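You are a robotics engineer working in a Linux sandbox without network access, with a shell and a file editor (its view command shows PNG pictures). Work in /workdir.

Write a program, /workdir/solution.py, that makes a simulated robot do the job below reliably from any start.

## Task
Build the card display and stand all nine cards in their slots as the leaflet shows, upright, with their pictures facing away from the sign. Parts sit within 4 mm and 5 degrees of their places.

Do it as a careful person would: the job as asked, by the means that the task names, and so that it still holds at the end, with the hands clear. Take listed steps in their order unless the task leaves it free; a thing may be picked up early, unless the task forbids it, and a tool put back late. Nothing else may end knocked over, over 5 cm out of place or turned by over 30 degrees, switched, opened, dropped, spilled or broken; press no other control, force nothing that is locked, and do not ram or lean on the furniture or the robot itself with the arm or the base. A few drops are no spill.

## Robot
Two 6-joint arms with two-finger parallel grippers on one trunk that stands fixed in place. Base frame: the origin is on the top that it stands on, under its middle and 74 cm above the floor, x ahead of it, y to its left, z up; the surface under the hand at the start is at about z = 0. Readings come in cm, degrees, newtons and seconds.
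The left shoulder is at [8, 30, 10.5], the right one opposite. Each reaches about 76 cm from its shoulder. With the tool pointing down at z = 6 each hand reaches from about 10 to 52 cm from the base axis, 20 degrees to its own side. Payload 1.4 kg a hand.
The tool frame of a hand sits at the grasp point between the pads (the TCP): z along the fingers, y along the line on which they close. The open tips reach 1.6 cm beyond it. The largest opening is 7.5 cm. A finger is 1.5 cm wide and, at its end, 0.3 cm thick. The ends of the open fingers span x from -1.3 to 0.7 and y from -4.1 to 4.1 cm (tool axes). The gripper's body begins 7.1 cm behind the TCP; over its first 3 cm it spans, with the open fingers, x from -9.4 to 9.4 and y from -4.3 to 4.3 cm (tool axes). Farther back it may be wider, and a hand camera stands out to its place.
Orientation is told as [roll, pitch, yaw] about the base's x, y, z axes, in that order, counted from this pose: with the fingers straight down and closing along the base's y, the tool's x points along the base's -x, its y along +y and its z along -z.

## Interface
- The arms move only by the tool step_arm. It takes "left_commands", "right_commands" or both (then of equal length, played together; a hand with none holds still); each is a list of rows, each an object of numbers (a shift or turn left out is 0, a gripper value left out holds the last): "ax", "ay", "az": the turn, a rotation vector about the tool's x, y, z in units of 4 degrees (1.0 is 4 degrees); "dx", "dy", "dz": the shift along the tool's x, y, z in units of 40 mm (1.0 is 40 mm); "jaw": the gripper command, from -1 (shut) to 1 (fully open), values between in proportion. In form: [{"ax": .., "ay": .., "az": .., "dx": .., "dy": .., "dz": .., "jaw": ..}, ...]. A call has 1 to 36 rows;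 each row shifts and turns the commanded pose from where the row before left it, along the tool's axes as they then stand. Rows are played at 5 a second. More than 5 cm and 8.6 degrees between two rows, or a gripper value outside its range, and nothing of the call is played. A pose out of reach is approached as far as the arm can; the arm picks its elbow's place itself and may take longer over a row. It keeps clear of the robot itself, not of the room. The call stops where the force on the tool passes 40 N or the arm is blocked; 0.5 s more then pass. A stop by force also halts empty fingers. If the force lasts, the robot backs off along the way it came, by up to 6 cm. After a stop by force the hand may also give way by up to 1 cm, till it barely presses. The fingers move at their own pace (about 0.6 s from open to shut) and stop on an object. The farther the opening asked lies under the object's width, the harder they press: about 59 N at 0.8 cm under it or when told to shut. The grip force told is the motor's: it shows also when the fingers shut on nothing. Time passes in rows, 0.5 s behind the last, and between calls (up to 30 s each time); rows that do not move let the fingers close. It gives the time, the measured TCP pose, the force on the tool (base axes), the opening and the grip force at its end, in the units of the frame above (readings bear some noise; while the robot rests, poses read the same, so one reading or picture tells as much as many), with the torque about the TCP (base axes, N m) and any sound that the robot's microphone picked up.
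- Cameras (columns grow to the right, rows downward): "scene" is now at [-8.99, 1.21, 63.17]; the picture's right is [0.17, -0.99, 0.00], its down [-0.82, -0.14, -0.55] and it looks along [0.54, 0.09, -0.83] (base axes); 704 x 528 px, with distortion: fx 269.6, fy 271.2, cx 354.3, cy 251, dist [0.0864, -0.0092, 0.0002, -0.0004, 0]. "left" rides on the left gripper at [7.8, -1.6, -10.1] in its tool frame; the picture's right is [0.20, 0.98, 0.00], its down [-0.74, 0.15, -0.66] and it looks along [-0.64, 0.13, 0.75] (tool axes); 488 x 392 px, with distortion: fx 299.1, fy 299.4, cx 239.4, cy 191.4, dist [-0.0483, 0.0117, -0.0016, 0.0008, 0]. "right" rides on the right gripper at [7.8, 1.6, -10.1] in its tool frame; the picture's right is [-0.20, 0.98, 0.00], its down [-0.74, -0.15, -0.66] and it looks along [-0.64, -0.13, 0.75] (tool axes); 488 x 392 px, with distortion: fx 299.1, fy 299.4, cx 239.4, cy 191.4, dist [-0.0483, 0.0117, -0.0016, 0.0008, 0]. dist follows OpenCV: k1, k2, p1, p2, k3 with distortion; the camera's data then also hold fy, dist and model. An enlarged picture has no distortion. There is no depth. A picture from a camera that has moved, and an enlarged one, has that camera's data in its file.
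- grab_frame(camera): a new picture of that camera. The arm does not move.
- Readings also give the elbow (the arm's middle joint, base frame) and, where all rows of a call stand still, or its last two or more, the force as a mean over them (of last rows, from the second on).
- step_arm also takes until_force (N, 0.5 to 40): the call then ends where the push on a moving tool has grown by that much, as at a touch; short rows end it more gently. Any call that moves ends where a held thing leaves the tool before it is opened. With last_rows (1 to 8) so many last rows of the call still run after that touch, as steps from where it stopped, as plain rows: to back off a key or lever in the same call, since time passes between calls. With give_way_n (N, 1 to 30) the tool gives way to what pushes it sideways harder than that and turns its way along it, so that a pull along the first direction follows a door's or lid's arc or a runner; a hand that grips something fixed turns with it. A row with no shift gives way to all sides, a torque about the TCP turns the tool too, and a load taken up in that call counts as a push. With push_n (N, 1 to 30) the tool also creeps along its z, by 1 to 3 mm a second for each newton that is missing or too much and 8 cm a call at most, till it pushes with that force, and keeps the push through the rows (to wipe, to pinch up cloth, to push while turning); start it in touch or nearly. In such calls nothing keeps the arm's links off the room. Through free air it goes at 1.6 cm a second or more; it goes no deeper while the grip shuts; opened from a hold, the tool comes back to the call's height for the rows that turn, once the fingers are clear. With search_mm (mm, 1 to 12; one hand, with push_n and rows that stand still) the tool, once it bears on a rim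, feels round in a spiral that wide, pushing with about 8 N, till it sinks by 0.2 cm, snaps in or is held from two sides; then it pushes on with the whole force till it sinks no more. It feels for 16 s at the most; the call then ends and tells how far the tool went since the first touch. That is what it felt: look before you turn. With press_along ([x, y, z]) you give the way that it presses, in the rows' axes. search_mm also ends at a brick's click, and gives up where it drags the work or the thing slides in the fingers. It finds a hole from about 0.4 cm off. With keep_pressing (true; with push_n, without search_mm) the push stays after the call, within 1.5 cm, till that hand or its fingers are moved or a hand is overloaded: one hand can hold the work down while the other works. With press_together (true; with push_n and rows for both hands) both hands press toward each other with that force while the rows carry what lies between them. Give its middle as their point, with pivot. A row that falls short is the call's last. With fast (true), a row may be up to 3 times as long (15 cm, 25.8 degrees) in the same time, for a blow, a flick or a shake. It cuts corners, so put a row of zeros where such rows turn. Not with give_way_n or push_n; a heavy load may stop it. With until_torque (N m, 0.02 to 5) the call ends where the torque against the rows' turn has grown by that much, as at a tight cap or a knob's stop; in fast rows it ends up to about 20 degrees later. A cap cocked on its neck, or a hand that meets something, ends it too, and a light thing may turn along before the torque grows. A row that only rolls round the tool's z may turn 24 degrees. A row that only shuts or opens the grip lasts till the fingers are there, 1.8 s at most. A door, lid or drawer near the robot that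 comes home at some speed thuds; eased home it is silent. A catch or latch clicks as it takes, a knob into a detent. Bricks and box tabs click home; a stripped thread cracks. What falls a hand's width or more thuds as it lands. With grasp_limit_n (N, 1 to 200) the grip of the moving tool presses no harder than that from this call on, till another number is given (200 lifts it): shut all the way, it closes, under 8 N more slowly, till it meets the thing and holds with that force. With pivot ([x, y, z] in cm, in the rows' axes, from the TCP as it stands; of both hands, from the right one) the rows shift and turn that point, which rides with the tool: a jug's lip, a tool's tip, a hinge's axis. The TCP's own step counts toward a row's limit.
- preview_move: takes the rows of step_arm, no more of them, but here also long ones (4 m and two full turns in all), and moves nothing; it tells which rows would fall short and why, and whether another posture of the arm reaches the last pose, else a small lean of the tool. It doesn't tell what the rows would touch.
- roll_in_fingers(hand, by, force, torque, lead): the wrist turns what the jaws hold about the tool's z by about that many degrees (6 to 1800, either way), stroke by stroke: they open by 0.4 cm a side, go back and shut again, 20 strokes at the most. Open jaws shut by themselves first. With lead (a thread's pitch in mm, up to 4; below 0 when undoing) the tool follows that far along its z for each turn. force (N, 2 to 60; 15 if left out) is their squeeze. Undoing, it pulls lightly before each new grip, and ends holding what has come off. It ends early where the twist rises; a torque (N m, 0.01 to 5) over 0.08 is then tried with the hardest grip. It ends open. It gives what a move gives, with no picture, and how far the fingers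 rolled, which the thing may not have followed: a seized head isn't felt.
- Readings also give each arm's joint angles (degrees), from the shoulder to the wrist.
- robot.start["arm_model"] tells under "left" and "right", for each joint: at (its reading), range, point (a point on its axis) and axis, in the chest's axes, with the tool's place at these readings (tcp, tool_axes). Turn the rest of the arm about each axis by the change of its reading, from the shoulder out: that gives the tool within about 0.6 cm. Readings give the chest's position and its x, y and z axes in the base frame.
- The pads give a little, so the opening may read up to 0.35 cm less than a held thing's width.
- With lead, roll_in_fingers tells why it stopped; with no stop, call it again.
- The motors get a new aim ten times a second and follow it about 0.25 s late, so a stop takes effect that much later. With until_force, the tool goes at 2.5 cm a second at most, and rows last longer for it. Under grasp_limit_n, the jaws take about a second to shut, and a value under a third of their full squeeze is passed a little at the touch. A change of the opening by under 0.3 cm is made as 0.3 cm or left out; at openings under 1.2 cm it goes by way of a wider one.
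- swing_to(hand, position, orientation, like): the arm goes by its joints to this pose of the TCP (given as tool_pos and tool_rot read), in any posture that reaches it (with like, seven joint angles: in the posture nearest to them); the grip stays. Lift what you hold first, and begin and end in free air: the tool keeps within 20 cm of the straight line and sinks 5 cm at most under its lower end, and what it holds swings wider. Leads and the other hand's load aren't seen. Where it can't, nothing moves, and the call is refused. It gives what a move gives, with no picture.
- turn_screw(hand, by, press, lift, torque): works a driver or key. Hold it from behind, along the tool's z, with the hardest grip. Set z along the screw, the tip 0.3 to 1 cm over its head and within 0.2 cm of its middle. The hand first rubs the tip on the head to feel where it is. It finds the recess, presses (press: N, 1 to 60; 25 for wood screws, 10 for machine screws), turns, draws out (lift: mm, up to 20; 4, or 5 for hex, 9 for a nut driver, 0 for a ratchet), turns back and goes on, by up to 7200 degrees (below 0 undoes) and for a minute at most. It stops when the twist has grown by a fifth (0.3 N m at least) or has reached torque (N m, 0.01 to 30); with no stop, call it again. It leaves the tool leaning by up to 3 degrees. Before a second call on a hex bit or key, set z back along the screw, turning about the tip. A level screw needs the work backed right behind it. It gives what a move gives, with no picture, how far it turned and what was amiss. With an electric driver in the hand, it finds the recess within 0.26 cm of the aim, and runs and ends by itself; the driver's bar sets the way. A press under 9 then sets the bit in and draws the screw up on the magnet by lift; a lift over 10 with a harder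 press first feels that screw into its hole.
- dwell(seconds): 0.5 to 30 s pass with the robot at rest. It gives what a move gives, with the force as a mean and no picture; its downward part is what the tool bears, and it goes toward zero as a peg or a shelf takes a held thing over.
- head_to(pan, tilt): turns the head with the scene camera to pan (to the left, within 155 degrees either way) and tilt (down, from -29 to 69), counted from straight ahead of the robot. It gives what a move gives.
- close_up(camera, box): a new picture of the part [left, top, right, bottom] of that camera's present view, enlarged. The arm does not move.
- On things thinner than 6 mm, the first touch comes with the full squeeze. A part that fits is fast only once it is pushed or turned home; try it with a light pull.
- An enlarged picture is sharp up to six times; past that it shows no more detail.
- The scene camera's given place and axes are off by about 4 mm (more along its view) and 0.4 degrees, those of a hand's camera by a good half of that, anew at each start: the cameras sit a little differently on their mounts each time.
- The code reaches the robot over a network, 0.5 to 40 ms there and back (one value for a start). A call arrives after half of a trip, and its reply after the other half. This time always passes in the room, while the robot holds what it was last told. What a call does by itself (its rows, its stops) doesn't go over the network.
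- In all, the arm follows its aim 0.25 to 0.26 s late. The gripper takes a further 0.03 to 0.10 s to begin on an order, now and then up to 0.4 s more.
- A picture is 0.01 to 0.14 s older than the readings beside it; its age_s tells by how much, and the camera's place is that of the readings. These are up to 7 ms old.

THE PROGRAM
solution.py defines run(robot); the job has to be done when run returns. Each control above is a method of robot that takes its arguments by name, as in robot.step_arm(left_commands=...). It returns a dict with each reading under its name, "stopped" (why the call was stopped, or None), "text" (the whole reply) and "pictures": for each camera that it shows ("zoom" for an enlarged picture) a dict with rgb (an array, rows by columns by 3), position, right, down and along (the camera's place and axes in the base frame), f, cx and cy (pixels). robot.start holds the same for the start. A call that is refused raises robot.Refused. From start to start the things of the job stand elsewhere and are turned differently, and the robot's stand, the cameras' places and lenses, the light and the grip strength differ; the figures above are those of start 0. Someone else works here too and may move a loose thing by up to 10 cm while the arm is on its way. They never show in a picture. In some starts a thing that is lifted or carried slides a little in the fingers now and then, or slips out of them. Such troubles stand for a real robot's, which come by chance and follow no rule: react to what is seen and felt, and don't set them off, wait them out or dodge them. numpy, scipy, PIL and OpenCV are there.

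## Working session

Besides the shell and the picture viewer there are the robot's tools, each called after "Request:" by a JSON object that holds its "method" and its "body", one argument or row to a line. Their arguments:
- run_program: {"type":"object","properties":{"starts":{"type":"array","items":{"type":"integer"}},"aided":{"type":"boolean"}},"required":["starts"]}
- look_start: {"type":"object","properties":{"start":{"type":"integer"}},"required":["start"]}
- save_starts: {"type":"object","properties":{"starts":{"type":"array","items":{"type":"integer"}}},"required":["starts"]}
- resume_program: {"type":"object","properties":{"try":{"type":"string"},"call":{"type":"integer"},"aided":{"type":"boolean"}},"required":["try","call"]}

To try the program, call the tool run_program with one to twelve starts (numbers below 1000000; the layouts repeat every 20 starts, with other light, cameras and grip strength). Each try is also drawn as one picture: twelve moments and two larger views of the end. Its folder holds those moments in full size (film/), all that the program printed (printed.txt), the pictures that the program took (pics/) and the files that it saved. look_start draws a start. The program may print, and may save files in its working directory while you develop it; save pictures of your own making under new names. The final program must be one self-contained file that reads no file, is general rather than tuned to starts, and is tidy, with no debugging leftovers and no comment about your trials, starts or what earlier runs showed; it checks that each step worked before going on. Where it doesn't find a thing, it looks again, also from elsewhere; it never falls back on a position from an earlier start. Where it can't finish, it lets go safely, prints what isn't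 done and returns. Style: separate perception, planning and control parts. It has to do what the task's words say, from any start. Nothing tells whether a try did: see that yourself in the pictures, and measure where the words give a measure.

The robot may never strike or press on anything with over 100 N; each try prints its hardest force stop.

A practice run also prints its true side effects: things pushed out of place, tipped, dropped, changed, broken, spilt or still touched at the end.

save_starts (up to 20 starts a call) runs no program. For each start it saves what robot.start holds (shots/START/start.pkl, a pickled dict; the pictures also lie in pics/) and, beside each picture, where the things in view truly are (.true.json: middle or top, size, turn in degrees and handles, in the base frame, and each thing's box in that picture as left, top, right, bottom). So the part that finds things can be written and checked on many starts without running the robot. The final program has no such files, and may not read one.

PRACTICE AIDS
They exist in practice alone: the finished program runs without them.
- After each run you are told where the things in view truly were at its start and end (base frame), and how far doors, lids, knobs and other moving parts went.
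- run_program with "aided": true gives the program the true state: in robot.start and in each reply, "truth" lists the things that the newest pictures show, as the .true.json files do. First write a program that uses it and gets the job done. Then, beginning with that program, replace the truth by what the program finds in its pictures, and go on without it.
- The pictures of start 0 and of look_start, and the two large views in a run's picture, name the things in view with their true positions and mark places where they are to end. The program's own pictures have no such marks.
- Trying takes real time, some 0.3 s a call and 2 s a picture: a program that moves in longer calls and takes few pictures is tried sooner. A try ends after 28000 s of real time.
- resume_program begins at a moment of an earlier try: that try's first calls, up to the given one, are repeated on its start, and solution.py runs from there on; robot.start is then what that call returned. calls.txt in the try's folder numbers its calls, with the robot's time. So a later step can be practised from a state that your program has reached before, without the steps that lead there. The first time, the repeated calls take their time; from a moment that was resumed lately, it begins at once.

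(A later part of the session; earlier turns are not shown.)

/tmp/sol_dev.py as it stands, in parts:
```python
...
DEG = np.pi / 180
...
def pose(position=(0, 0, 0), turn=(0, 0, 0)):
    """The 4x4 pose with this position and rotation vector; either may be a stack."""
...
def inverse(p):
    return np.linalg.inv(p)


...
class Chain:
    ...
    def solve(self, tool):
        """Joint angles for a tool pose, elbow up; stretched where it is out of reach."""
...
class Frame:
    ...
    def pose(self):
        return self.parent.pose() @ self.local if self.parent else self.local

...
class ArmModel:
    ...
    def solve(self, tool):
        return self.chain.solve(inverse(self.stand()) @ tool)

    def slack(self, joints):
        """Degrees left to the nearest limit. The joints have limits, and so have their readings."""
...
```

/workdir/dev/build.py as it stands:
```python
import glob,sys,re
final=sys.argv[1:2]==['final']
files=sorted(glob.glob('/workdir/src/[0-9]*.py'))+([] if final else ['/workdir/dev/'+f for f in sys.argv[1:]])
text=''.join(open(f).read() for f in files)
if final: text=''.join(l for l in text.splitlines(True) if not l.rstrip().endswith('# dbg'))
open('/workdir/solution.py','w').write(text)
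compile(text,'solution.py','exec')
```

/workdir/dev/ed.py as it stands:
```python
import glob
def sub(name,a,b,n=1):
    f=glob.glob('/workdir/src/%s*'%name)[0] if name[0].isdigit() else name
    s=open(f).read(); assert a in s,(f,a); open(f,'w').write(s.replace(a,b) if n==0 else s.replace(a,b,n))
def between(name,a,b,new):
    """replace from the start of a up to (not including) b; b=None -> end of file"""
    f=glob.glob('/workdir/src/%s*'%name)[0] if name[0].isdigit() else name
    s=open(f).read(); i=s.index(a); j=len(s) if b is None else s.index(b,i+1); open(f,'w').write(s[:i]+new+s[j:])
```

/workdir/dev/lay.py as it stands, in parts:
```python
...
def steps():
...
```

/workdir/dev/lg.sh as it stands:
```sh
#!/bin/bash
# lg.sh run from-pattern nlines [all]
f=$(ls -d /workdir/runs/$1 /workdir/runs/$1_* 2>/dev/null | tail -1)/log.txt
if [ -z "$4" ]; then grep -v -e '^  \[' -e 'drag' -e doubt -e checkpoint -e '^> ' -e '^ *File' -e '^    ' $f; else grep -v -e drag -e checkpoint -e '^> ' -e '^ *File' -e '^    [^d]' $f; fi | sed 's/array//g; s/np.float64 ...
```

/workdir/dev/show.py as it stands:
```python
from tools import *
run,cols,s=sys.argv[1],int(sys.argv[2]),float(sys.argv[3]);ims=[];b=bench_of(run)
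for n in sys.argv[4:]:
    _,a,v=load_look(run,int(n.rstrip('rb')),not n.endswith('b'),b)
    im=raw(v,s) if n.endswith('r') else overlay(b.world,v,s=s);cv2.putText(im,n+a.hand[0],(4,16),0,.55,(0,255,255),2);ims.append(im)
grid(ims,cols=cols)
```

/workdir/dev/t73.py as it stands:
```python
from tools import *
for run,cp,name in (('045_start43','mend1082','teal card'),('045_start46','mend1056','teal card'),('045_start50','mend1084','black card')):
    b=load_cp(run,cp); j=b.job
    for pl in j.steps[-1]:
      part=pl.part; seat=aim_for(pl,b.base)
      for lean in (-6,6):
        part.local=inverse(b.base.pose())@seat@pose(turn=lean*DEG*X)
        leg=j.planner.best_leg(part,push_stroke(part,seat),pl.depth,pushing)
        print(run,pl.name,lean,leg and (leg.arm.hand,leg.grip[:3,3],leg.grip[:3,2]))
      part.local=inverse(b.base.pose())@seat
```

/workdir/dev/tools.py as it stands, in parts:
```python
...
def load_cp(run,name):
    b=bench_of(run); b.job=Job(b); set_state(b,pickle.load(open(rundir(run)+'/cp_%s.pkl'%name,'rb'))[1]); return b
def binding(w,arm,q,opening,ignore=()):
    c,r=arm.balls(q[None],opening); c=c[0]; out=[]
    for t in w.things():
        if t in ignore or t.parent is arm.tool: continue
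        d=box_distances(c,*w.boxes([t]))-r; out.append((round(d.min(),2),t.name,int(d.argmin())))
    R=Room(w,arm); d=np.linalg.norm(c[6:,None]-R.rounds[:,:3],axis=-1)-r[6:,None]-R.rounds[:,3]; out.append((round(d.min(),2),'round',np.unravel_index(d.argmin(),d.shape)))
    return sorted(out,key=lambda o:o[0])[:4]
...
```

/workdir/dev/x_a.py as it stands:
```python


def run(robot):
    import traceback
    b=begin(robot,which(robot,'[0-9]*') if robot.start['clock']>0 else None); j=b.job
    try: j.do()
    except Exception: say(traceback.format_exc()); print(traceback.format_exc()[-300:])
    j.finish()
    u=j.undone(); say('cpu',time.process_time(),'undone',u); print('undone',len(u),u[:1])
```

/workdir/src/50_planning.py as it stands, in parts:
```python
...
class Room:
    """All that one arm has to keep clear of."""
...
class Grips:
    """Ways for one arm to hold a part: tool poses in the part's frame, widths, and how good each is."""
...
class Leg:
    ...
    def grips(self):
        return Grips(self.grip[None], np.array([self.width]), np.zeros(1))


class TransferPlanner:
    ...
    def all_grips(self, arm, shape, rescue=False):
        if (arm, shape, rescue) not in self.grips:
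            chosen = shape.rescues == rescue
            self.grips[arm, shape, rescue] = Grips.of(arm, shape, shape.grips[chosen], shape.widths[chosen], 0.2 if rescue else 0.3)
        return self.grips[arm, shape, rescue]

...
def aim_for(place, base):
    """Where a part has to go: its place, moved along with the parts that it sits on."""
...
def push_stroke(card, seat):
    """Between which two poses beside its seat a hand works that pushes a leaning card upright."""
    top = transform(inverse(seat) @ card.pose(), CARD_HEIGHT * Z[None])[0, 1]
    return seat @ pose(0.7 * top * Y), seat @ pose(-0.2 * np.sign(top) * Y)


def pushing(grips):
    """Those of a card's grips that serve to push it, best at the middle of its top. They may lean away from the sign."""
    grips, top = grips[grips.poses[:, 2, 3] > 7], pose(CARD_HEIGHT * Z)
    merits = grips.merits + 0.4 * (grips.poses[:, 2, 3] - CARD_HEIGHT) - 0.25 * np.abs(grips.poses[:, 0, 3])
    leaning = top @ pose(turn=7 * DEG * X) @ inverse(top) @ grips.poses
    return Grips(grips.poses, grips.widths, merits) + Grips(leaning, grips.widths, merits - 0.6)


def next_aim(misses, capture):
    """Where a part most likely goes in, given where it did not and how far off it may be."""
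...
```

```bash
cd /workdir/dev; cat > e3.py <<'E'
from ed import *
between('50','    leaning = top @','def next_aim(','''    upright, leaning, steep = (Grips(top @ pose(turn=lean * DEG * X) @ inverse(top) @ grips.poses, grips.widths, merits - lean / 11)
                               for lean in (0, 6, 12))
    return upright + leaning + steep


''')
E
python3 e3.py; python3 t73.py | grep -v ' 6 '; cat > t75.py <<'E'
from tools import *
b=load_cp('045_start43','mend1082'); j=b.job; pl=j.steps[-1][2]; part=pl.part; seat=aim_for(pl,b.base)
part.local=inverse(b.base.pose())@seat@pose(turn=-6*DEG*X); st=push_stroke(part,seat)
g=pushing(j.planner.all_grips(b.right,part.shape)); q=b.right.solve(st[0]@g.poses); ok=b.right.slack(q)>1.5
gaps=Room(b.world,b.right,[part],other_arm=False).gaps(q[ok],2.1); 
for i in np.argsort(-gaps)[:6]: print(g.poses[ok][i][:3,3],g.poses[ok][i][:3,2],b.right.slack(q[ok][i]).round(1),binding(b.world,b.right,q[ok][i],2.1,[part])[:3])
E
python3 t75.py | sed 's/np.float64//g; s/np.int64//g'
```

```text
045_start43 orange card -6 ('right', array([0.  , 0.04, 8.3 ]), array([ 0.74,  0.14, -0.65]))
045_start43 teal card -6 ('right', array([0.  , 0.04, 8.3 ]), array([ 0.5 ,  0.18, -0.85]))
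045_start43 black card -6 ('right', array([0.  , 0.04, 8.3 ]), array([ 0.5 ,  0.18, -0.85]))
045_start46 orange card -6 ('right', array([-1.2 ,  0.02,  8.3 ]), array([ 0.74,  0.07, -0.67]))
045_start46 teal card -6 ('right', array([0.  , 0.04, 8.3 ]), array([ 0.59,  0.17, -0.79]))
045_start46 black card -6 ('right', array([-1.2 ,  0.04,  8.3 ]), array([ 0.5 ,  0.18, -0.85]))
045_start50 orange card -6 ('right', array([-1.2 ,  0.02,  8.3 ]), array([ 0.74,  0.07, -0.67]))
045_start50 teal card -6 ('right', array([0.  , 0.04, 8.3 ]), array([ 0.5 ,  0.18, -0.85]))
045_start50 black card -6 ('right', array([0.  , 0.04, 8.3 ]), array([ 0.5 ,  0.18, -0.85]))
[1.2  0.04 8.3 ] [ 0.41  0.19 -0.89] 2.6 [((0.92), 'sign', 91), ((1.77), 'post', 67), ((3.92), 'purple card', 50)]
[0.   0.04 8.3 ] [ 0.41  0.19 -0.89] 4.6 [((0.91), 'sign', 91), ((1.86), 'post', 68), ((3.05), 'teal card', 67)]
[-1.2   0.04  8.3 ] [ 0.41  0.19 -0.89] 6.1 [((0.91), 'sign', 91), ((2.0), 'post', 63), ((2.09), 'teal card', 61)]
[-2.4   0.04  8.3 ] [ 0.41  0.19 -0.89] 7.3 [((0.9), 'sign', 91), ((1.19), 'teal card', 61), ((2.36), 'post', 69)]
[2.4  0.25 7.33] [ 0.41  0.19 -0.89] 4.1 [((0.63), 'sign', 45), ((1.44), 'post', 74), ((3.66), 'purple card', 58)]
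[1.2  0.25 7.33] [ 0.41  0.19 -0.89] 6.3 [((0.62), 'sign', 45), ((1.55), 'post', 75), ((3.66), 'purple card', 58)]
```

```bash
cd /workdir; python3 - <<'E'
import glob,re,collections
import numpy as np
cnt=collections.Counter()
for f in sorted(glob.glob('runs/0[34]*/log.txt')):
    out=[]; last=''
    for l in open(f):
        if l.startswith('>'): last=l.split()[1]
        if 'lined up' in l: last='lined'
        m=re.match(r'\s+in hand (.*?) ([\d.]+|None) \[(.*?)\] \[(.*?)\]',l)
        if m:
            d=np.array(m[3].split(),float); r=np.array(m[4].split(),float); k=m[1].split()[-1]; cnt[k]+=1
            if last!='lined' and (np.abs(d).max()>0.55 or np.abs(r).max()>3.5): out.append('%s/%s d%.1f r%.0f'%(k,last[:4],np.linalg.norm(d),np.linalg.norm(r)))
    if out: print(f.split('/')[1],out[:9])
print(cnt)
E
grep -c TROUBLE runs/04[15]*/log.txt; grep -h TROUBLE runs/045_start4[0569]/log.txt runs/045_start50/log.txt runs/045_start43/log.txt | sort | uniq -c
```

```text
030_start2 ['side/fill d0.4 r4']
033_start2 ['sign/hand d0.7 r4']
033_start3 ['shelf/take d0.1 r4']
037_start1 ['side/hand d0.7 r0']
037_start11 ['post/take d0.2 r4', 'card/take d0.6 r3', 'card/take d0.7 r3']
037_start12 ['sign/hand d1.1 r0']
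037_start14 ['side/take d0.3 r6', 'card/take d0.6 r3']
037_start15 ['post/take d0.4 r4']
041_start21 ['card/mend d1.5 r3', 'card/mend d1.0 r1']
041_start22 ['card/mend d1.0 r1']
041_start34 ['card/mend d0.8 r2']
041_start37 ['sign/hand d0.8 r3', 'card/mend d0.9 r3']
045_start43 ['side/hand d0.0 r4']
045_start49 ['card/take d0.5 r4']
Counter({'card': 656, 'side': 235, 'shelf': 224, 'sign': 159, 'post': 144})
runs/041_start19/log.txt:2
runs/041_start21/log.txt:19
runs/041_start22/log.txt:9
runs/041_start31/log.txt:5
runs/041_start34/log.txt:7
runs/041_start35/log.txt:6
runs/041_start37/log.txt:7
runs/041_start38/log.txt:5
runs/045_start40/log.txt:0
runs/045_start43/log.txt:5
runs/045_start44/log.txt:5
runs/045_start45/log.txt:0
runs/045_start46/log.txt:6
runs/045_start48/log.txt:6
runs/045_start49/log.txt:1
runs/045_start50/log.txt:5
      1 TROUBLE Astray the base is not where it should be
      1 TROUBLE Astray the post is not where it should be
      5 TROUBLE Trouble there is no way to bring the black card
     10 TROUBLE Trouble there is no way to bring the teal card
```

```bash
cd /workdir/dev; python3 build.py x_common.py x_a.py
```

```text
(no output)
```

Request:
{"method": "run_program", "body": {
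  "starts": [44,48,47,51,52,53,55,56]
}}

```text
start 44: the program ran to its end; ended at 128 s after 50 calls; force stops 0; side effects: none; picture: runs/046_start44/film.png
truly, at the start (base frame, cm): display base middle [45.9, -8.6, 2.5], turned 25.0 degrees; stepped side middle [22.6, 22.3, 6.2], turned 135.0 degrees; sign post middle [10.3, 9.4, 10.5], turned 135.0 degrees; stepped side middle [19.7, 25.1, 6.2], turned 135.0 degrees; sign post middle [10.5, 15.6, 10.5], turned 135.0 degrees; display sign middle [60.7, -23.0, 2.8], turned -138.0 degrees; card shelf middle [73.5, -37.3, 1.3], turned -138.0 degrees; red tree card middle [24.7, 15.1, 5.0], turned 135.0 degrees; blue star card middle [29.1, 7.0, 5.0], turned 135.0 degrees; yellow bauble card middle [17.1, 7.5, 5.0], turned 135.0 degrees; card shelf middle [69.1, -32.3, 1.3], turned -138.0 degrees; green heart card middle [36.7, 14.6, 5.0], turned 135.0 degrees; pink snowman card middle [28.6, 18.9, 5.0], turned 135.0 degrees; purple wreath card middle [32.9, 10.8, 5.0], turned 135.0 degrees; card shelf middle [64.7, -27.4, 1.3], turned -138.0 degrees; orange gift card middle [25.2, 3.2, 5.0], turned 135.0 degrees
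truly, at the end (base frame, cm): display base middle [45.9, -8.6, 2.5], turned 25.0 degrees; stepped side middle [22.6, 22.3, 6.2], turned 135.0 degrees; sign post middle [10.3, 9.4, 10.5], turned 135.0 degrees; stepped side middle [19.7, 25.1, 6.2], turned 135.0 degrees; sign post middle [10.5, 15.6, 10.5], turned 135.0 degrees; display sign middle [60.7, -23.0, 2.8], turned -138.0 degrees; card shelf middle [73.5, -37.3, 1.3], turned -138.0 degrees; red tree card middle [24.7, 15.1, 5.0], turned 135.0 degrees; blue star card middle [29.1, 7.0, 5.0], turned 135.0 degrees; yellow bauble card middle [17.1, 7.5, 5.0], turned 135.0 degrees; card shelf middle [69.1, -32.3, 1.3], turned -138.0 degrees; green heart card middle [36.7, 14.6, 5.0], turned 135.0 degrees; pink snowman card middle [28.6, 18.9, 5.0], turned 135.0 degrees; purple wreath card middle [32.9, 10.8, 5.0], turned 135.0 degrees; card shelf middle [64.7, -27.4, 1.3], turned -138.0 degrees; orange gift card middle [25.2, 3.2, 5.0], turned 135.0 degrees
  ~^^^^^^^^^^^^^
  File "solution.py", line 2810, in get_to_know
    bench.survey()
    ~~~~~~~~~~~~^^
  File "solution.py", line 2317, in survey
    raise Trouble("not found: " + ", ".join(root.name for root in self.fixtures if not root.known))
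<run_path>.Trouble: not found: white tray, green tray

undone 17 ['left side']

start 48: the program ran to its end; ended at 664 s after 347 calls; force stops 0; side effects: none; picture: runs/046_start48/film.png
truly, at the start (base frame, cm): display base middle [43.1, -10.7, 2.5], turned 129.0 degrees; stepped side middle [22.6, 22.3, 6.2], turned 135.0 degrees; sign post middle [10.3, 9.4, 10.5], turned 135.0 degrees; stepped side middle [19.7, 25.1, 6.2], turned 135.0 degrees; sign post middle [10.5, 15.6, 10.5], turned 135.0 degrees; display sign middle [58.7, -24.0, 2.8], turned -135.0 degrees; card shelf middle [72.3, -37.5, 1.3], turned -135.0 degrees; red tree card middle [24.7, 15.1, 5.0], turned 135.0 degrees; blue star card middle [29.1, 7.0, 5.0], turned 135.0 degrees; yellow bauble card middle [17.1, 7.5, 5.0], turned 135.0 degrees; card shelf middle [67.7, -32.9, 1.3], turned -135.0 degrees; green heart card middle [36.7, 14.6, 5.0], turned 135.0 degrees; pink snowman card middle [28.6, 18.9, 5.0], turned 135.0 degrees; purple wreath card middle [32.9, 10.8, 5.0], turned 135.0 degrees; card shelf middle [63.0, -28.2, 1.3], turned -135.0 degrees; orange gift card middle [25.2, 3.2, 5.0], turned 135.0 degrees
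truly, at the end (base frame, cm): display base middle [40.2, -11.4, 2.5], turned 61.0 degrees; stepped side middle [47.5, -1.8, 6.3], turned 61.0 degrees; sign post middle [10.1, 9.7, 10.5], turned 135.0 degrees; stepped side middle [35.8, -22.8, 6.3], turned 61.0 degrees; sign post middle [10.4, 15.9, 10.5], turned 135.0 degrees; display sign middle [58.8, -24.0, 2.8], turned -135.0 degrees; card shelf middle [72.3, -37.5, 1.3], turned -135.0 degrees; red tree card middle [24.6, 15.4, 5.0], turned 135.0 degrees; blue star card middle [28.9, 7.2, 5.0], turned 135.0 degrees; yellow bauble card middle [17.0, 7.7, 5.0], turned 135.0 degrees; card shelf middle [41.8, -12.3, 7.8], turned -119.0 degrees; green heart card middle [36.6, 14.8, 5.0], turned 135.0 degrees; pink snowman card middle [28.5, 19.2, 5.0], turned 135.0 degrees; purple wreath card middle [32.8, 11.0, 5.0], turned 135.0 degrees; card shelf middle [45.6, -14.5, 4.8], turned -119.0 degrees; orange gift card middle [25.1, 3.4, 5.0], turned 135.0 degrees
>',name,'t=%.0f'%time.process_time()); r=f(self,*a,**k); b=self.bench
                                                  ~^^^^^^^^^^^^^
  File "solution.py", line 2857, in fill
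    raise Trouble(f"there is no way to bring the {place.name}")
<run_path>.Trouble: there is no way to bring the back shelf

undone 13 ['back shelf']

start 47: the program ran to its end; ended at 429 s after 219 calls; force stops 0; side effects: none; picture: runs/046_start47/film.png
truly, at the start (base frame, cm): display base middle [45.6, -6.1, 2.5], turned 59.0 degrees; stepped side middle [22.6, 22.3, 6.2], turned 135.0 degrees; sign post middle [10.3, 9.4, 10.5], turned 135.0 degrees; stepped side middle [19.7, 25.1, 6.2], turned 135.0 degrees; sign post middle [10.5, 15.6, 10.5], turned 135.0 degrees; display sign middle [61.1, -24.7, 2.8], turned -136.0 degrees; card shelf middle [74.5, -38.5, 1.3], turned -136.0 degrees; red tree card middle [24.7, 15.1, 5.0], turned 135.0 degrees; blue star card middle [29.1, 7.0, 5.0], turned 135.0 degrees; yellow bauble card middle [17.1, 7.5, 5.0], turned 135.0 degrees; card shelf middle [69.9, -33.7, 1.3], turned -136.0 degrees; green heart card middle [36.7, 14.6, 5.0], turned 135.0 degrees; pink snowman card middle [28.6, 18.9, 5.0], turned 135.0 degrees; purple wreath card middle [32.9, 10.8, 5.0], turned 135.0 degrees; card shelf middle [65.3, -29.0, 1.3], turned -136.0 degrees; orange gift card middle [25.2, 3.2, 5.0], turned 135.0 degrees
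truly, at the end (base frame, cm): display base middle [40.5, -11.6, 2.5], turned 59.0 degrees; stepped side middle [48.1, -2.1, 6.3], turned 59.0 degrees; sign post middle [10.3, 9.4, 10.5], turned 135.0 degrees; stepped side middle [35.8, -22.6, 6.3], turned 59.0 degrees; sign post middle [10.5, 15.6, 10.5], turned 135.0 degrees; display sign middle [61.1, -24.7, 2.8], turned -136.0 degrees; card shelf middle [74.5, -38.5, 1.3], turned -136.0 degrees; red tree card middle [24.7, 15.1, 5.0], turned 135.0 degrees; blue star card middle [29.1, 7.0, 5.0], turned 135.0 degrees; yellow bauble card middle [17.1, 7.5, 5.0], turned 135.0 degrees; card shelf middle [69.9, -33.7, 1.3], turned -136.0 degrees; green heart card middle [36.7, 14.6, 5.0], turned 135.0 degrees; pink snowman card middle [28.6, 19.0, 5.0], turned 135.0 degrees; purple wreath card middle [32.9, 10.8, 5.0], turned 135.0 degrees; card shelf middle [65.3, -29.0, 1.3], turned -136.0 degrees; orange gift card middle [25.2, 3.2, 5.0], turned 135.0 degrees
t, finger_opening(leg.width), GRIP_LEEWAY)
  File "solution.py", line 2490, in approach
    bench.go(arm, way[-1], opening)
    ~~~~~~~~^^^^^^^^^^^^^^^^^^^^^^^
  File "solution.py", line 2249, in go
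    raise Trouble(f"the {arm.hand} arm finds no way")
<run_path>.Trouble: the right arm finds no way

undone 15 ['front shelf']

start 51: the program ran to its end; ended at 1957 s after 1067 calls; force stops 0; side effects: none; picture: runs/046_start51/film.png
truly, at the start (base frame, cm): display base middle [42.0, -9.8, 2.5], turned 132.0 degrees; stepped side middle [22.6, 22.3, 6.2], turned 135.0 degrees; sign post middle [10.3, 9.4, 10.5], turned 135.0 degrees; stepped side middle [19.7, 25.1, 6.2], turned 135.0 degrees; sign post middle [10.5, 15.6, 10.5], turned 135.0 degrees; display sign middle [60.1, -22.4, 2.8], turned -132.0 degrees; card shelf middle [74.4, -35.2, 1.3], turned -132.0 degrees; red tree card middle [24.7, 15.1, 5.0], turned 135.0 degrees; blue star card middle [29.1, 7.0, 5.0], turned 135.0 degrees; yellow bauble card middle [17.1, 7.5, 5.0], turned 135.0 degrees; card shelf middle [69.5, -30.8, 1.3], turned -132.0 degrees; green heart card middle [36.7, 14.6, 5.0], turned 135.0 degrees; pink snowman card middle [28.6, 18.9, 5.0], turned 135.0 degrees; purple wreath card middle [32.9, 10.8, 5.0], turned 135.0 degrees; card shelf middle [64.6, -26.4, 1.3], turned -132.0 degrees; orange gift card middle [25.2, 3.2, 5.0], turned 135.0 degrees
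truly, at the end (base frame, cm): display base middle [40.6, -16.1, 2.5], turned 53.0 degrees; stepped side middle [49.2, -7.6, 6.3], turned 52.0 degrees; sign post middle [39.7, -4.8, 12.2], turned 39.0 degrees; stepped side middle [34.7, -26.7, 6.3], turned 52.0 degrees; sign post middle [29.4, -18.2, 12.2], turned -4.0 degrees; display sign middle [34.5, -11.5, 21.9], turned 53.0 degrees; card shelf middle [38.4, -14.4, 10.8], turned -127.0 degrees; red tree card middle [41.2, -25.7, 8.7], turned 53.0 degrees; yellow bauble card middle [50.0, -14.0, 8.7], turned 53.0 degrees; card shelf middle [42.0, -17.1, 7.8], turned -127.0 degrees; green heart card middle [37.7, -22.8, 11.7], turned 53.0 degrees; pink snowman card middle [42.1, -17.0, 11.7], turned 53.0 degrees; purple wreath card middle [46.3, -11.4, 11.7], turned 53.0 degrees; card shelf middle [45.5, -19.9, 4.8], turned -127.0 degrees; orange gift card middle [33.8, -20.0, 14.6], turned 53.0 degrees; teal snowflake card middle [38.3, -14.2, 14.7], turned 53.0 degrees
undone 0 []

start 52: the program ran to its end; ended at 2108 s after 1158 calls; force stops 0; side effects: none; picture: runs/046_start52/film.png
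truly, at the start (base frame, cm): display base middle [46.7, -8.4, 2.5], turned 138.0 degrees; stepped side middle [23.1, 22.0, 6.2], turned 137.0 degrees; sign post middle [11.2, 8.7, 10.5], turned 137.0 degrees; stepped side middle [20.1, 24.8, 6.2], turned 137.0 degrees; sign post middle [11.3, 15.0, 10.5], turned 137.0 degrees; display sign middle [62.1, -22.9, 2.8], turned -136.0 degrees; card shelf middle [75.5, -36.7, 1.3], turned -136.0 degrees; red tree card middle [25.5, 15.0, 5.0], turned 137.0 degrees; blue star card middle [30.1, 7.0, 5.0], turned 137.0 degrees; yellow bauble card middle [18.1, 7.1, 5.0], turned 137.0 degrees; card shelf middle [70.9, -32.0, 1.3], turned -136.0 degrees; green heart card middle [37.5, 14.9, 5.0], turned 137.0 degrees; pink snowman card middle [29.2, 18.9, 5.0], turned 137.0 degrees; card shelf middle [66.3, -27.2, 1.3], turned -136.0 degrees; orange gift card middle [26.4, 3.0, 5.0], turned 137.0 degrees; teal snowflake card middle [21.8, 11.0, 5.0], turned 137.0 degrees
truly, at the end (base frame, cm): display base middle [39.8, -13.8, 2.5], turned 54.0 degrees; stepped side middle [48.2, -5.0, 6.3], turned 54.0 degrees; sign post middle [38.6, -2.5, 12.2], turned 39.0 degrees; stepped side middle [34.3, -24.5, 6.3], turned 54.0 degrees; sign post middle [28.7, -16.3, 12.2], turned 24.0 degrees; display sign middle [33.6, -9.3, 21.9], turned 54.0 degrees; card shelf middle [37.5, -12.1, 10.8], turned -125.0 degrees; red tree card middle [40.7, -23.3, 8.7], turned 55.0 degrees; blue star card middle [45.0, -17.3, 8.7], turned 55.0 degrees; yellow bauble card middle [49.1, -11.4, 8.7], turned 55.0 degrees; card shelf middle [41.3, -14.7, 7.8], turned -125.0 degrees; green heart card middle [37.1, -20.7, 11.7], turned 54.0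 degrees; pink snowman card middle [41.4, -14.7, 11.7], turned 55.0 degrees; purple wreath card middle [45.4, -8.8, 11.7], turned 55.0 degrees; card shelf middle [44.9, -17.4, 4.8], turned -125.0 degrees; orange gift card middle [33.4, -18.0, 14.7], turned 55.0 degrees
undone 0 []

start 53: the program ran to its end; ended at 1979 s after 1070 calls; force stops 0; side effects: none; picture: runs/046_start53/film.png
truly, at the start (base frame, cm): display base middle [46.1, -8.3, 2.5], turned -155.0 degrees; stepped side middle [24.2, 21.9, 6.2], turned 134.0 degrees; sign post middle [11.7, 9.2, 10.5], turned 134.0 degrees; stepped side middle [21.4, 24.7, 6.2], turned 134.0 degrees; sign post middle [12.1, 15.4, 10.5], turned 134.0 degrees; display sign middle [62.2, -22.3, 2.8], turned -140.0 degrees; card shelf middle [74.7, -36.9, 1.3], turned -140.0 degrees; red tree card middle [26.3, 14.7, 5.0], turned 134.0 degrees; blue star card middle [30.5, 6.5, 5.0], turned 134.0 degrees; yellow bauble card middle [18.5, 7.2, 5.0], turned 134.0 degrees; card shelf middle [70.4, -31.9, 1.3], turned -140.0 degrees; green heart card middle [38.2, 14.0, 5.0], turned 134.0 degrees; pink snowman card middle [30.2, 18.4, 5.0], turned 134.0 degrees; purple wreath card middle [34.3, 10.2, 5.0], turned 134.0 degrees; card shelf middle [66.1, -26.9, 1.3], turned -140.0 degrees; orange gift card middle [26.6, 2.7, 5.0], turned 134.0 degrees
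truly, at the end (base frame, cm): display base middle [40.4, -13.8, 2.5], turned 57.0 degrees; stepped side middle [48.5, -4.7, 6.3], turned 57.0 degrees; sign post middle [38.8, -2.5, 12.2], turned 42.0 degrees; stepped side middle [35.2, -24.7, 6.3], turned 57.0 degrees; sign post middle [29.5, -16.7, 12.2], turned 25.0 degrees; display sign middle [34.1, -9.6, 21.9], turned 57.0 degrees; card shelf middle [38.1, -12.2, 10.8], turned -123.0 degrees; red tree card middle [41.6, -23.3, 8.7], turned 56.0 degrees; blue star card middle [45.6, -17.2, 8.7], turned 56.0 degrees; yellow bauble card middle [49.6, -11.1, 8.7], turned 56.0 degrees; card shelf middle [41.8, -14.6, 7.8], turned -123.0 degrees; green heart card middle [37.9, -20.6, 11.7], turned 56.0 degrees; pink snowman card middle [41.7, -14.4, 11.7], turned 57.0 degrees; purple wreath card middle [45.9, -8.5, 11.7], turned 56.0 degrees; card shelf middle [45.6, -17.2, 4.8], turned -124.0 degrees; orange gift card middle [34.2, -18.4, 14.7], turned 57.0 degrees
undone 0 []

start 55: the program ran to its end; ended at 2243 s after 1225 calls; force stops 0; side effects: none; picture: runs/046_start55/film.png
truly, at the start (base frame, cm): display base middle [43.2, -10.4, 2.5], turned 127.0 degrees; stepped side middle [22.6, 22.3, 6.2], turned 135.0 degrees; sign post middle [10.3, 9.4, 10.5], turned 135.0 degrees; stepped side middle [19.7, 25.1, 6.2], turned 135.0 degrees; sign post middle [10.5, 15.6, 10.5], turned 135.0 degrees; display sign middle [61.4, -24.2, 2.8], turned -137.0 degrees; card shelf middle [74.5, -38.2, 1.3], turned -137.0 degrees; red tree card middle [24.7, 15.1, 5.0], turned 135.0 degrees; blue star card middle [29.1, 7.0, 5.0], turned 135.0 degrees; yellow bauble card middle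 [17.1, 7.5, 5.0], turned 135.0 degrees; card shelf middle [70.0, -33.4, 1.3], turned -137.0 degrees; green heart card middle [36.7, 14.6, 5.0], turned 135.0 degrees; pink snowman card middle [28.6, 18.9, 5.0], turned 135.0 degrees; purple wreath card middle [32.9, 10.8, 5.0], turned 135.0 degrees; card shelf middle [65.5, -28.6, 1.3], turned -137.0 degrees; orange gift card middle [25.2, 3.2, 5.0], turned 135.0 degrees
truly, at the end (base frame, cm): display base middle [40.8, -15.8, 2.5], turned 53.0 degrees; stepped side middle [35.1, -26.4, 6.3], turned 53.0 degrees; sign post middle [39.8, -4.4, 12.2], turned 54.0 degrees; stepped side middle [49.3, -7.1, 6.3], turned 53.0 degrees; sign post middle [29.6, -18.1, 12.2], turned 83.0 degrees; display sign middle [34.7, -11.2, 21.9], turned 53.0 degrees; card shelf middle [38.5, -14.1, 10.8], turned -126.0 degrees; red tree card middle [41.5, -25.4, 8.7], turned 54.0 degrees; blue star card middle [46.0, -19.4, 8.7], turned 54.0 degrees; yellow bauble card middle [50.2, -13.6, 8.7], turned 54.0 degrees; card shelf middle [42.2, -16.8, 7.8], turned -126.0 degrees; green heart card middle [38.0, -22.6, 11.7], turned 54.0 degrees; pink snowman card middle [42.3, -16.7, 11.7], turned 54.0 degrees; purple wreath card middle [46.6, -10.9, 11.7], turned 54.0 degrees; card shelf middle [45.9, -19.5, 4.8], turned -126.0 degrees; orange gift card middle [34.3, -19.9, 14.7], turned 54.0 degrees
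undone 0 []

start 56: the program ran to its end; ended at 2003 s after 1073 calls; force stops 0; side effects: none; picture: runs/046_start56/film.png
truly, at the start (base frame, cm): display base middle [41.9, -10.9, 2.5], turned 132.0 degrees; stepped side middle [22.6, 22.3, 6.2], turned 135.0 degrees; sign post middle [10.3, 9.4, 10.5], turned 135.0 degrees; stepped side middle [19.7, 25.1, 6.2], turned 135.0 degrees; sign post middle [10.5, 15.6, 10.5], turned 135.0 degrees; display sign middle [59.7, -22.9, 2.8], turned -133.0 degrees; card shelf middle [73.7, -36.0, 1.3], turned -133.0 degrees; red tree card middle [24.7, 15.1, 5.0], turned 135.0 degrees; blue star card middle [29.1, 7.0, 5.0], turned 135.0 degrees; yellow bauble card middle [17.1, 7.5, 5.0], turned 135.0 degrees; card shelf middle [68.8, -31.5, 1.3], turned -133.0 degrees; green heart card middle [36.7, 14.6, 5.0], turned 135.0 degrees; pink snowman card middle [28.6, 18.9, 5.0], turned 135.0 degrees; purple wreath card middle [32.9, 10.8, 5.0], turned 135.0 degrees; card shelf middle [64.0, -27.0, 1.3], turned -133.0 degrees; orange gift card middle [25.2, 3.2, 5.0], turned 135.0 degrees
truly, at the end (base frame, cm): display base middle [39.8, -12.6, 2.5], turned 59.0 degrees; stepped side middle [47.5, -3.2, 6.3], turned 59.0 degrees; stepped side middle [35.2, -23.8, 6.3], turned 59.0 degrees; display sign middle [33.2, -8.7, 21.9], turned 59.0 degrees; card shelf middle [37.6, -11.2, 10.8], turned -121.0 degrees; red tree card middle [41.5, -22.0, 8.7], turned 59.0 degrees; blue star card middle [45.3, -15.8, 8.7], turned 59.0 degrees; yellow bauble card middle [49.1, -9.5, 8.7], turned 59.0 degrees; card shelf middle [41.4, -13.5, 7.8], turned -121.0 degrees; green heart card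 middle [37.8, -20.0, 11.7], turned 59.0 degrees; pink snowman card middle [41.5, -13.5, 11.7], turned 59.0 degrees; purple wreath card middle [45.1, -7.3, 11.7], turned 59.0 degrees; card shelf middle [45.2, -15.8, 4.8], turned -121.0 degrees; orange gift card middle [33.6, -17.4, 14.7], turned 59.0 degrees; teal snowflake card middle [37.6, -11.3, 14.7], turned 59.0 degrees; black candle card middle [41.4, -4.8, 14.7], turned 60.0 degrees
undone 0 []
```

```bash
cd /workdir; cut -c1-140 runs/046_start44/log.txt | head -34; echo ==48; dev/lg.sh 046_start48 'base at' 200 | grep -e 'base at' -e plan -e rake -e TROUBLE -e tracked -e '!!' | head -30;  echo ==47; dev/lg.sh 046_start47 'base at' 200 | grep -e 'base at' -e plan -e rake -e TROUBLE -e tracked -e '!!' | head -30; cat src/55_sliding.py
```

```text
> get_to_know t=0
  [6] look right z1.0 
  [8] look right z1.0 
  [10] look right z1.0 
  [12] look right z1.0 
  [14] look right z1.0 
  [16] look right z1.0 base 9/0.07X
  [18] look right z1.0 base 51/0.19X
  tracked base 0.54 0.33 -> 0.82 0.67 [2.55 3.57 0.  ]
  [22] look left z1.0 base 202/0.82
  [24] look left z1.0 base 127/0.83
  [26] look left z1.0 base 135/0.99
  [28] look left z1.0 
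  [30] look left z1.0 base 75/0.82
  [32] look left z1.0 base 31/0.77
  tracked base 0.16 0.12 -> 0.77 0.39 [ 1.35 -1.47  0.  ]
  [36] look right z1.0 base 185/0.77
  [38] look right z1.0 base 94/0.58
  [40] look right z1.0 base 57/0.77
  [42] look right z1.0 base 92/0.27X
  [44] look right z1.0 
  [46] look right z1.0 base 56/0.41X
  [48] look right z1.0 
Traceback (most recent call last):
  File "solution.py", line 3092, in run
    try: j.do()
         ~~~~^^
  File "solution.py", line 2951, in do
    self.get_to_know()
    ~~~~~~~~~~~~~~~~^^
  File "solution.py", line 3070, in g
    say('>',name,'t=%.0f'%time.process_time()); r=f(self,*a,**k); b=self.bench
                                                  ~^^^^^^^^^^^^^
  File "solution.py", line 2810, in get_to_know
==48
base at [43.14 -10.45 128.5 ] to [39.91 -11.21 61.01] 109.93
 tracked green tray 0.71 0.31 -> 0.89 0.66 [-0.18 -0.02 -0. ]
base at [40.07 -11.21 60.81] to [39.9 -11.2 60.87] 0.01
plan right side -2.24 [('left', ([0. , -1. , 5.3]), ([0. , -0.41, -0.91]))]
plan right side -3.30 [('left', ([0. , -1. , 5.3]), ([-0. , 0.67, -0.74])), ('right', ([0. , 5.5, 8.3]), ([0. , -0.67, -0.74]))]
 tracked side 0.68 0.38 -> 0.77 0.55 [0.02 -0.01 0.03]
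plan left side -2.28 [('left', ([0. , -1. , 5.3]), ([-0. , 0.5 , -0.87])), ('right', ([0. , 5.5, 8.3]), ([0. , -0.91, -0.41]))]
 tracked base 0.70 0.34 -> 0.84 0.75 [-0.08 0.22 -0. ]
plan front shelf -6.68 [('right', ([-12.5 , 0. , 2.25]), ([0.67, 0. , -0.74])), ('left', ([-3.5, 0. , 0.8]), ([-0.21, 0. , 0.98])), ('right', ([0. , 0. , 1.5]),
TROUBLE Trouble the right arm finds no way
plan front shelf -6.87 [('right', ([-7. , 0. , 2.25]), ([0.67, 0. , -0.74])), ('left', ([0. , 0. , 0.8]), ([0.1 , 0. , 0.99])), ('right', ([-7. , 0. , 1.5]), ([
 tracked sign 0.56 0.43 -> 0.85 0.68 [-0.03 -0.08 -0. ]
 tracked shelf 0.65 0.42 -> 0.78 0.64 [0.05 0.02 -0.06]
 tracked base 0.55 0.39 -> 0.73 0.65 [-0.12 -0.1 0. ]
plan middle shelf -inf []
rake 182 gap 0.60 slack 15.0 behind 1.05 swing 22 [-0.33 0.68 -0.65]
 tracked shelf 0.29 0.23 -> 0.97 0.78 [-0.05 -0.05 0. ]
 raked [67.7 -32.7 -134.79] [66.46 -31. -152. ] [66.45 -30.9 -155.79]
plan middle shelf -3.32 [('right', ([-7. , 0. , 2.25]), ([0.67, 0. , -0.74]))]
plan back shelf -inf []
TROUBLE Trouble there is no way to bring the back shelf
plan back shelf -inf []
TROUBLE Trouble there is no way to bring the back shelf
plan back shelf -inf []
TROUBLE Trouble there is no way to bring the back shelf
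plan back shelf -inf []
TROUBLE Trouble there is no way to bring the back shelf
plan back shelf -inf []
TROUBLE Trouble there is no way to bring the back shelf
plan back shelf -inf []
==47
base at [45.7 -6.12 58.48] to [40.28 -11.8 58.96] 20.16
base at [40.43 -11.57 58.52] to [40.25 -11.79 58.92] 0.15
plan right side -2.72 [('left', ([0. , 3.5, 8.3]), ([0. , -0.31, -0.95]))]
plan right side -3.67 [('left', ([0. , -1. , 5.3]), ([-0. , 0.59, -0.81])), ('right', ([0. , 3.5, 8.3]), ([0. , -0.59, -0.81]))]
plan left side -2.39 [('left', ([0. , -1. , 5.3]), ([-0. , 0.41, -0.91])), ('right', ([0. , 5.5, 8.3]), ([0. , -0.95, -0.31]))]
 tracked side 0.40 0.40 -> 0.93 0.70 [-0.1 -0.28 0.04]
plan front shelf -7.05 [('right', ([-12.5 , 0. , 2.25]), ([0.67, 0. , -0.74])), ('left', ([-3.5, 0. , 0.8]), ([0., 0., 1.])), ('right', ([0. , 0. , 1.5]), ([0.1
TROUBLE Trouble the right arm finds no way
plan front shelf -8.61 [('right', ([-12.5 , 0. , 2.25]), ([0.67, 0. , -0.74])), ('left', ([-3.5, 0. , 0.8]), ([-0.1 , 0. , 0.99])), ('right', ([0. , 0. , 1.5]),
TROUBLE Trouble the right arm finds no way
plan front shelf -10.26 [('right', ([-12.5 , 0. , 2.25]), ([0.67, 0. , -0.74])), ('left', ([-7. , 0. , 0.8]), ([0., 0., 1.])), ('right', ([0. , 0. , 1.5]), ([0.
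TROUBLE Trouble the right arm finds no way
plan front shelf -11.81 [('right', ([-12.5 , 0. , 2.25]), ([0.67, 0. , -0.74])), ('left', ([-3.5, 0. , 0.8]), ([-0.21, 0. , 0.98])), ('right', ([0. , 0. , 1.5])
TROUBLE Trouble the right arm finds no way
plan front shelf -13.41 [('right', ([-12.5 , 0. , 2.25]), ([0.67, 0. , -0.74])), ('left', ([-3.5, 0. , 0.8]), ([-0.1 , 0. , 0.99])), ('right', ([0. , 0. , 1.5])
TROUBLE Trouble the right arm finds no way
plan front shelf -15.05 [('right', ([-12.5 , 0. , 2.25]), ([0.67, 0. , -0.74])), ('left', ([-3.5, 0. , 0.8]), ([0., 0., 1.])), ('right', ([0. , 0. , 1.5]), ([0.


WORK_DISTANCE, WORK_BEARING, WORK_TURN = 37.5, 21 * DEG, 30 * DEG     # where the right arm reaches every place
WALL_X, WALL_WIDTH, WALL_OPENING, WALL_DEPTH = 13.24, 1.52, 2.05, 1.1    # the base's wall outside a slot


def flat_poses(rows, height=0.0):
    """Poses from rows of x, y and yaw."""
    cosine, sine = np.cos(rows[..., 2:]), np.sin(rows[..., 2:])
    return from_axes(cosine * X + sine * Y, cosine * Y - sine * X, Z, rows * (1, 1, 0) + height * Z)


def flat_row(p):
    return np.r_[p[:2, 3], yaw_of(p)]


def footprint_gaps(poses, shape, things):
    """How far a shape at each of these poses is from the things, seen from above; below zero where they overlap."""
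    half, gaps = np.ptp(shape.skin, axis=0)[:2] / 2, np.full(poses.shape[:-2], 50.0)
    for thing in things:
        frame = flat_poses(flat_row(thing.pose()))
        outline = transform(inverse(frame) @ thing.pose(), thing.shape.skin)
        other = np.ptp(outline, axis=0)[:2] / 2
        relative = inverse(frame @ pose((outline.min(0) + outline.max(0)) / 2)) @ poses
        turn, shift = relative[..., :2, :2], relative[..., :2, 3]
        apart = np.maximum(np.abs(shift) - other - np.abs(turn) @ half,
                           np.abs(np.einsum("...ij,...i->...j", turn, shift)) - half - other @ np.abs(turn))
        gaps = np.minimum(gaps, apart.max(-1))
    return gaps


def awkwardness(rows, arm):
    """How far these places of the base are from the one that suits the arm best."""
    x, y = np.moveaxis(rows[..., :2] - arm.chain.foot[:2], -1, 0)
    bearing = np.arctan2(y, x)
    turn = (rows[..., 2] - bearing - WORK_TURN + np.pi) % (2 * np.pi) - np.pi
    return ((np.hypot(x, y) - WORK_DISTANCE) / 2) ** 2 + ((bearing - WORK_BEARING) / 0.12) ** 2 + (turn / 0.12) ** 2


def base_way(world, base, arm, random):
    """Poses through which to slide the base to where the arm can build on it, and how much better that place is."""
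    start = flat_row(base.pose())
    others = [root for root in world.roots() if root is not base]
    share = np.linspace(0, 1, 41)[:, None]
    blend = np.array([1, 4, 6, 4, 1]) * share ** np.arange(5) * (1 - share) ** np.arange(4, -1, -1)

    def place_costs(rows, gaps):
        return awkwardness(rows, arm) + 2 * np.maximum(1.0 - gaps, 0) ** 2

    def costs(controls):
        ways = blend @ controls
        gaps = footprint_gaps(flat_poses(ways), base.shape, others)
        steps = np.linalg.norm(np.diff(ways, axis=1) * (1, 1, 14), axis=-1)
        return (place_costs(ways[:, -1], gaps[:, -1]) + 0.05 * np.sqrt(len(share) * (steps ** 2).sum(1))
                + 0.15 * (np.maximum(1.0 - gaps[:, 1:], 0) ** 2 * steps).sum(1))

    goal = arm.chain.foot[:2] + WORK_DISTANCE * np.array([np.cos(WORK_BEARING), np.sin(WORK_BEARING)])
    turn = (WORK_BEARING + WORK_TURN - start[2]) % (2 * np.pi)
    options = []
    for way_round in (turn, turn - 2 * np.pi):
        mean, scatter = line(start, np.r_[goal, start[2] + way_round], 5), np.outer((0, 1, 1, 1, 0.5), (5, 5, 0.25))
        for _ in range(25):
            tries = mean + scatter * random.standard_normal((300, 5, 3))
            best = tries[np.argsort(costs(tries))[:25]]
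            mean, scatter = best.mean(0), 0.5 * (scatter + best.std(0))
        options.append(mean)
    way = blend @ options[np.argmin(costs(np.array(options)))]
    before, after = place_costs(way[[0, -1]], footprint_gaps(flat_poses(way[[0, -1]]), base.shape, others))
    return flat_poses(way), before - after


def wall_stroke(world, base, way):
    """The arm and the pinch on a wall of the base that go farthest along the way, and how far they go."""
    grips = np.array([pose((side * WALL_X, y, BASE_TOP - WALL_DEPTH), lean * DEG * X) @ pose(turn=yaw * DEG * Z)
                      @ from_axes(-X, Y, -Z, FINGER_TIP * Z)
                      for side in (-1, 1) for y in (-6, -2, 2) for lean in (-12, 0, 12) for yaw in (-90, 90)])
    options = []
    for arm in world.arms.values():
        room = Room(world, arm, world.family(base), other_arm=False)
        postures = arm.solve(way[:, None] @ grips)
        slack = np.minimum(arm.slack(postures), arm.slack(arm.solve(shifted(way[:, None] @ grips, 3 * Z))))
        fine = np.cumprod(slack > 6, 0).astype(bool)
        fine[fine] = room.gaps(postures[fine], WALL_OPENING) > 0.3
        fine = np.cumprod(fine, 0).astype(bool)
        merits = fine.sum(0) + 0.2 * np.where(fine, slack, 25).min(0).clip(0, 25) * fine[0] + 4 * grips[:, 2, 2] ** 2
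        options.append((merits.max(), fine.sum(0)[merits.argmax()], arm, grips[merits.argmax()]))
    _, count, arm, grip = max(options, key=lambda option: option[0])
    return arm, grip, way[:count]


def fingertip_poses(arm, point, random, tries=40000):
    """Tool poses within reach, leaning every way, whose shut fingers just touch a level surface at this point."""
    tools = (pose(point, np.c_[random.uniform(-1.1, 1.1, (tries, 2)), np.zeros(tries)])
             @ pose(turn=np.outer(random.uniform(-np.pi, np.pi, tries), Z)) @ from_axes(-X, Y, -Z, FINGER_TIP * Z))
    tools = tools[arm.slack(arm.solve(tools)) > 5][:2500]
    corners = transform(tools, np.array([(x, y, FINGER_TIP) for x in (-0.7, 0.7) for y in (-0.3, 0.3)]))
    return shifted(tools, point - corners[np.arange(len(tools)), corners[..., 2].argmin(1)])


RAKE_POINT, RAKE_PIVOT = 11.5, 6.0       # a shelf that is pulled near one end turns about a point towards the other
RAKE_DEPTH = 0.6


def rake_stroke(world, arm, part, random):
    """Tool poses in which the shut fingers, set down behind a shelf, swing its near end closer; and the shelf's poses."""
    now = part.pose()
    middle = flat_poses(flat_row(now @ pose(part.shape.middle)), transform(now, part.shape.skin)[:, 2].min())
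    end, face = np.sign(transform(inverse(middle), arm.chain.foot[None])[0, :2])
    _, far_side, top = np.abs(transform(inverse(middle) @ now, part.shape.skin)).max(0)
    pivot, tip = transform(middle, np.array([(-end * RAKE_PIVOT, 0, 0), (end * RAKE_POINT, -face * far_side, top - RAKE_DEPTH)]))
    swings, towards = pose(pivot, np.outer(np.arange(0, 31, 1.0) * DEG * end * face, Z)) @ pose(-pivot), face * middle[:3, 1]
    loose = [thing for thing in world.things() if thing.shape.weight and thing is not part]
    free = footprint_gaps(shifted(swings @ middle, 1.4 * towards), part.shape, loose) > 1.6
    swings = swings[:int(np.cumprod(free).sum())]
    if len(swings) < 7:
        return None, None
    tools, fingers = fingertip_poses(arm, tip, random), finger_balls(0.0)
    behind = np.zeros(len(tools))
    for _ in range(14):
        points = transform(shifted(tools, -np.outer(behind, towards)), fingers[:, :3])
        behind += 0.15 * ((box_distances(points, *world.boxes([part])) - fingers[:, 3]).min(1) < 0.25)
    tools, room = shifted(tools, -np.outer(behind, towards)), Room(world, arm, [part], other_arm=False)
    shifts = np.vstack([np.zeros(3), transform(swings, tip[None])[:, 0] - tip + 0.7 * towards])
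    slack, gaps = np.full(len(tools), 15.0), np.where(behind < 2.0, 0.6, 0.0)
    for shift in np.vstack([shifts[::6], shifts[-1], shifts[[0, -1]] + 3 * Z]):
        postures = arm.solve(shifted(tools, shift))
        slack = np.minimum(slack, arm.slack(postures))
        fine = (slack > 2) & (gaps > LEAST_GAP)
        gaps[fine] = np.minimum(gaps[fine], room.gaps(postures[fine], 0.0))
    fine = (slack > 2) & (gaps > LEAST_GAP)
    if not fine.any():
        return None, None
    merits = -1.5 * behind[fine] - 0.3 / gaps[fine] - 3 / slack[fine]
    say('rake',fine.sum(),'gap %.2f slack %.1f behind %.2f'%tuple(v[fine][merits.argmax()] for v in (gaps,slack,behind)),'swing',len(swings),tools[fine][merits.argmax()][:3,2]@middle[:3,:3])  # dbg
    return shifted(tools[fine][merits.argmax()], shifts), swings @ now
```

```bash
cd /workdir/dev; python3 show.py 046_start44 4 0.85 $(ls ../runs/046_start44/looks | head -12 | sed 's/.pkl//; s/^0*//')
```

```text
(no output)
```

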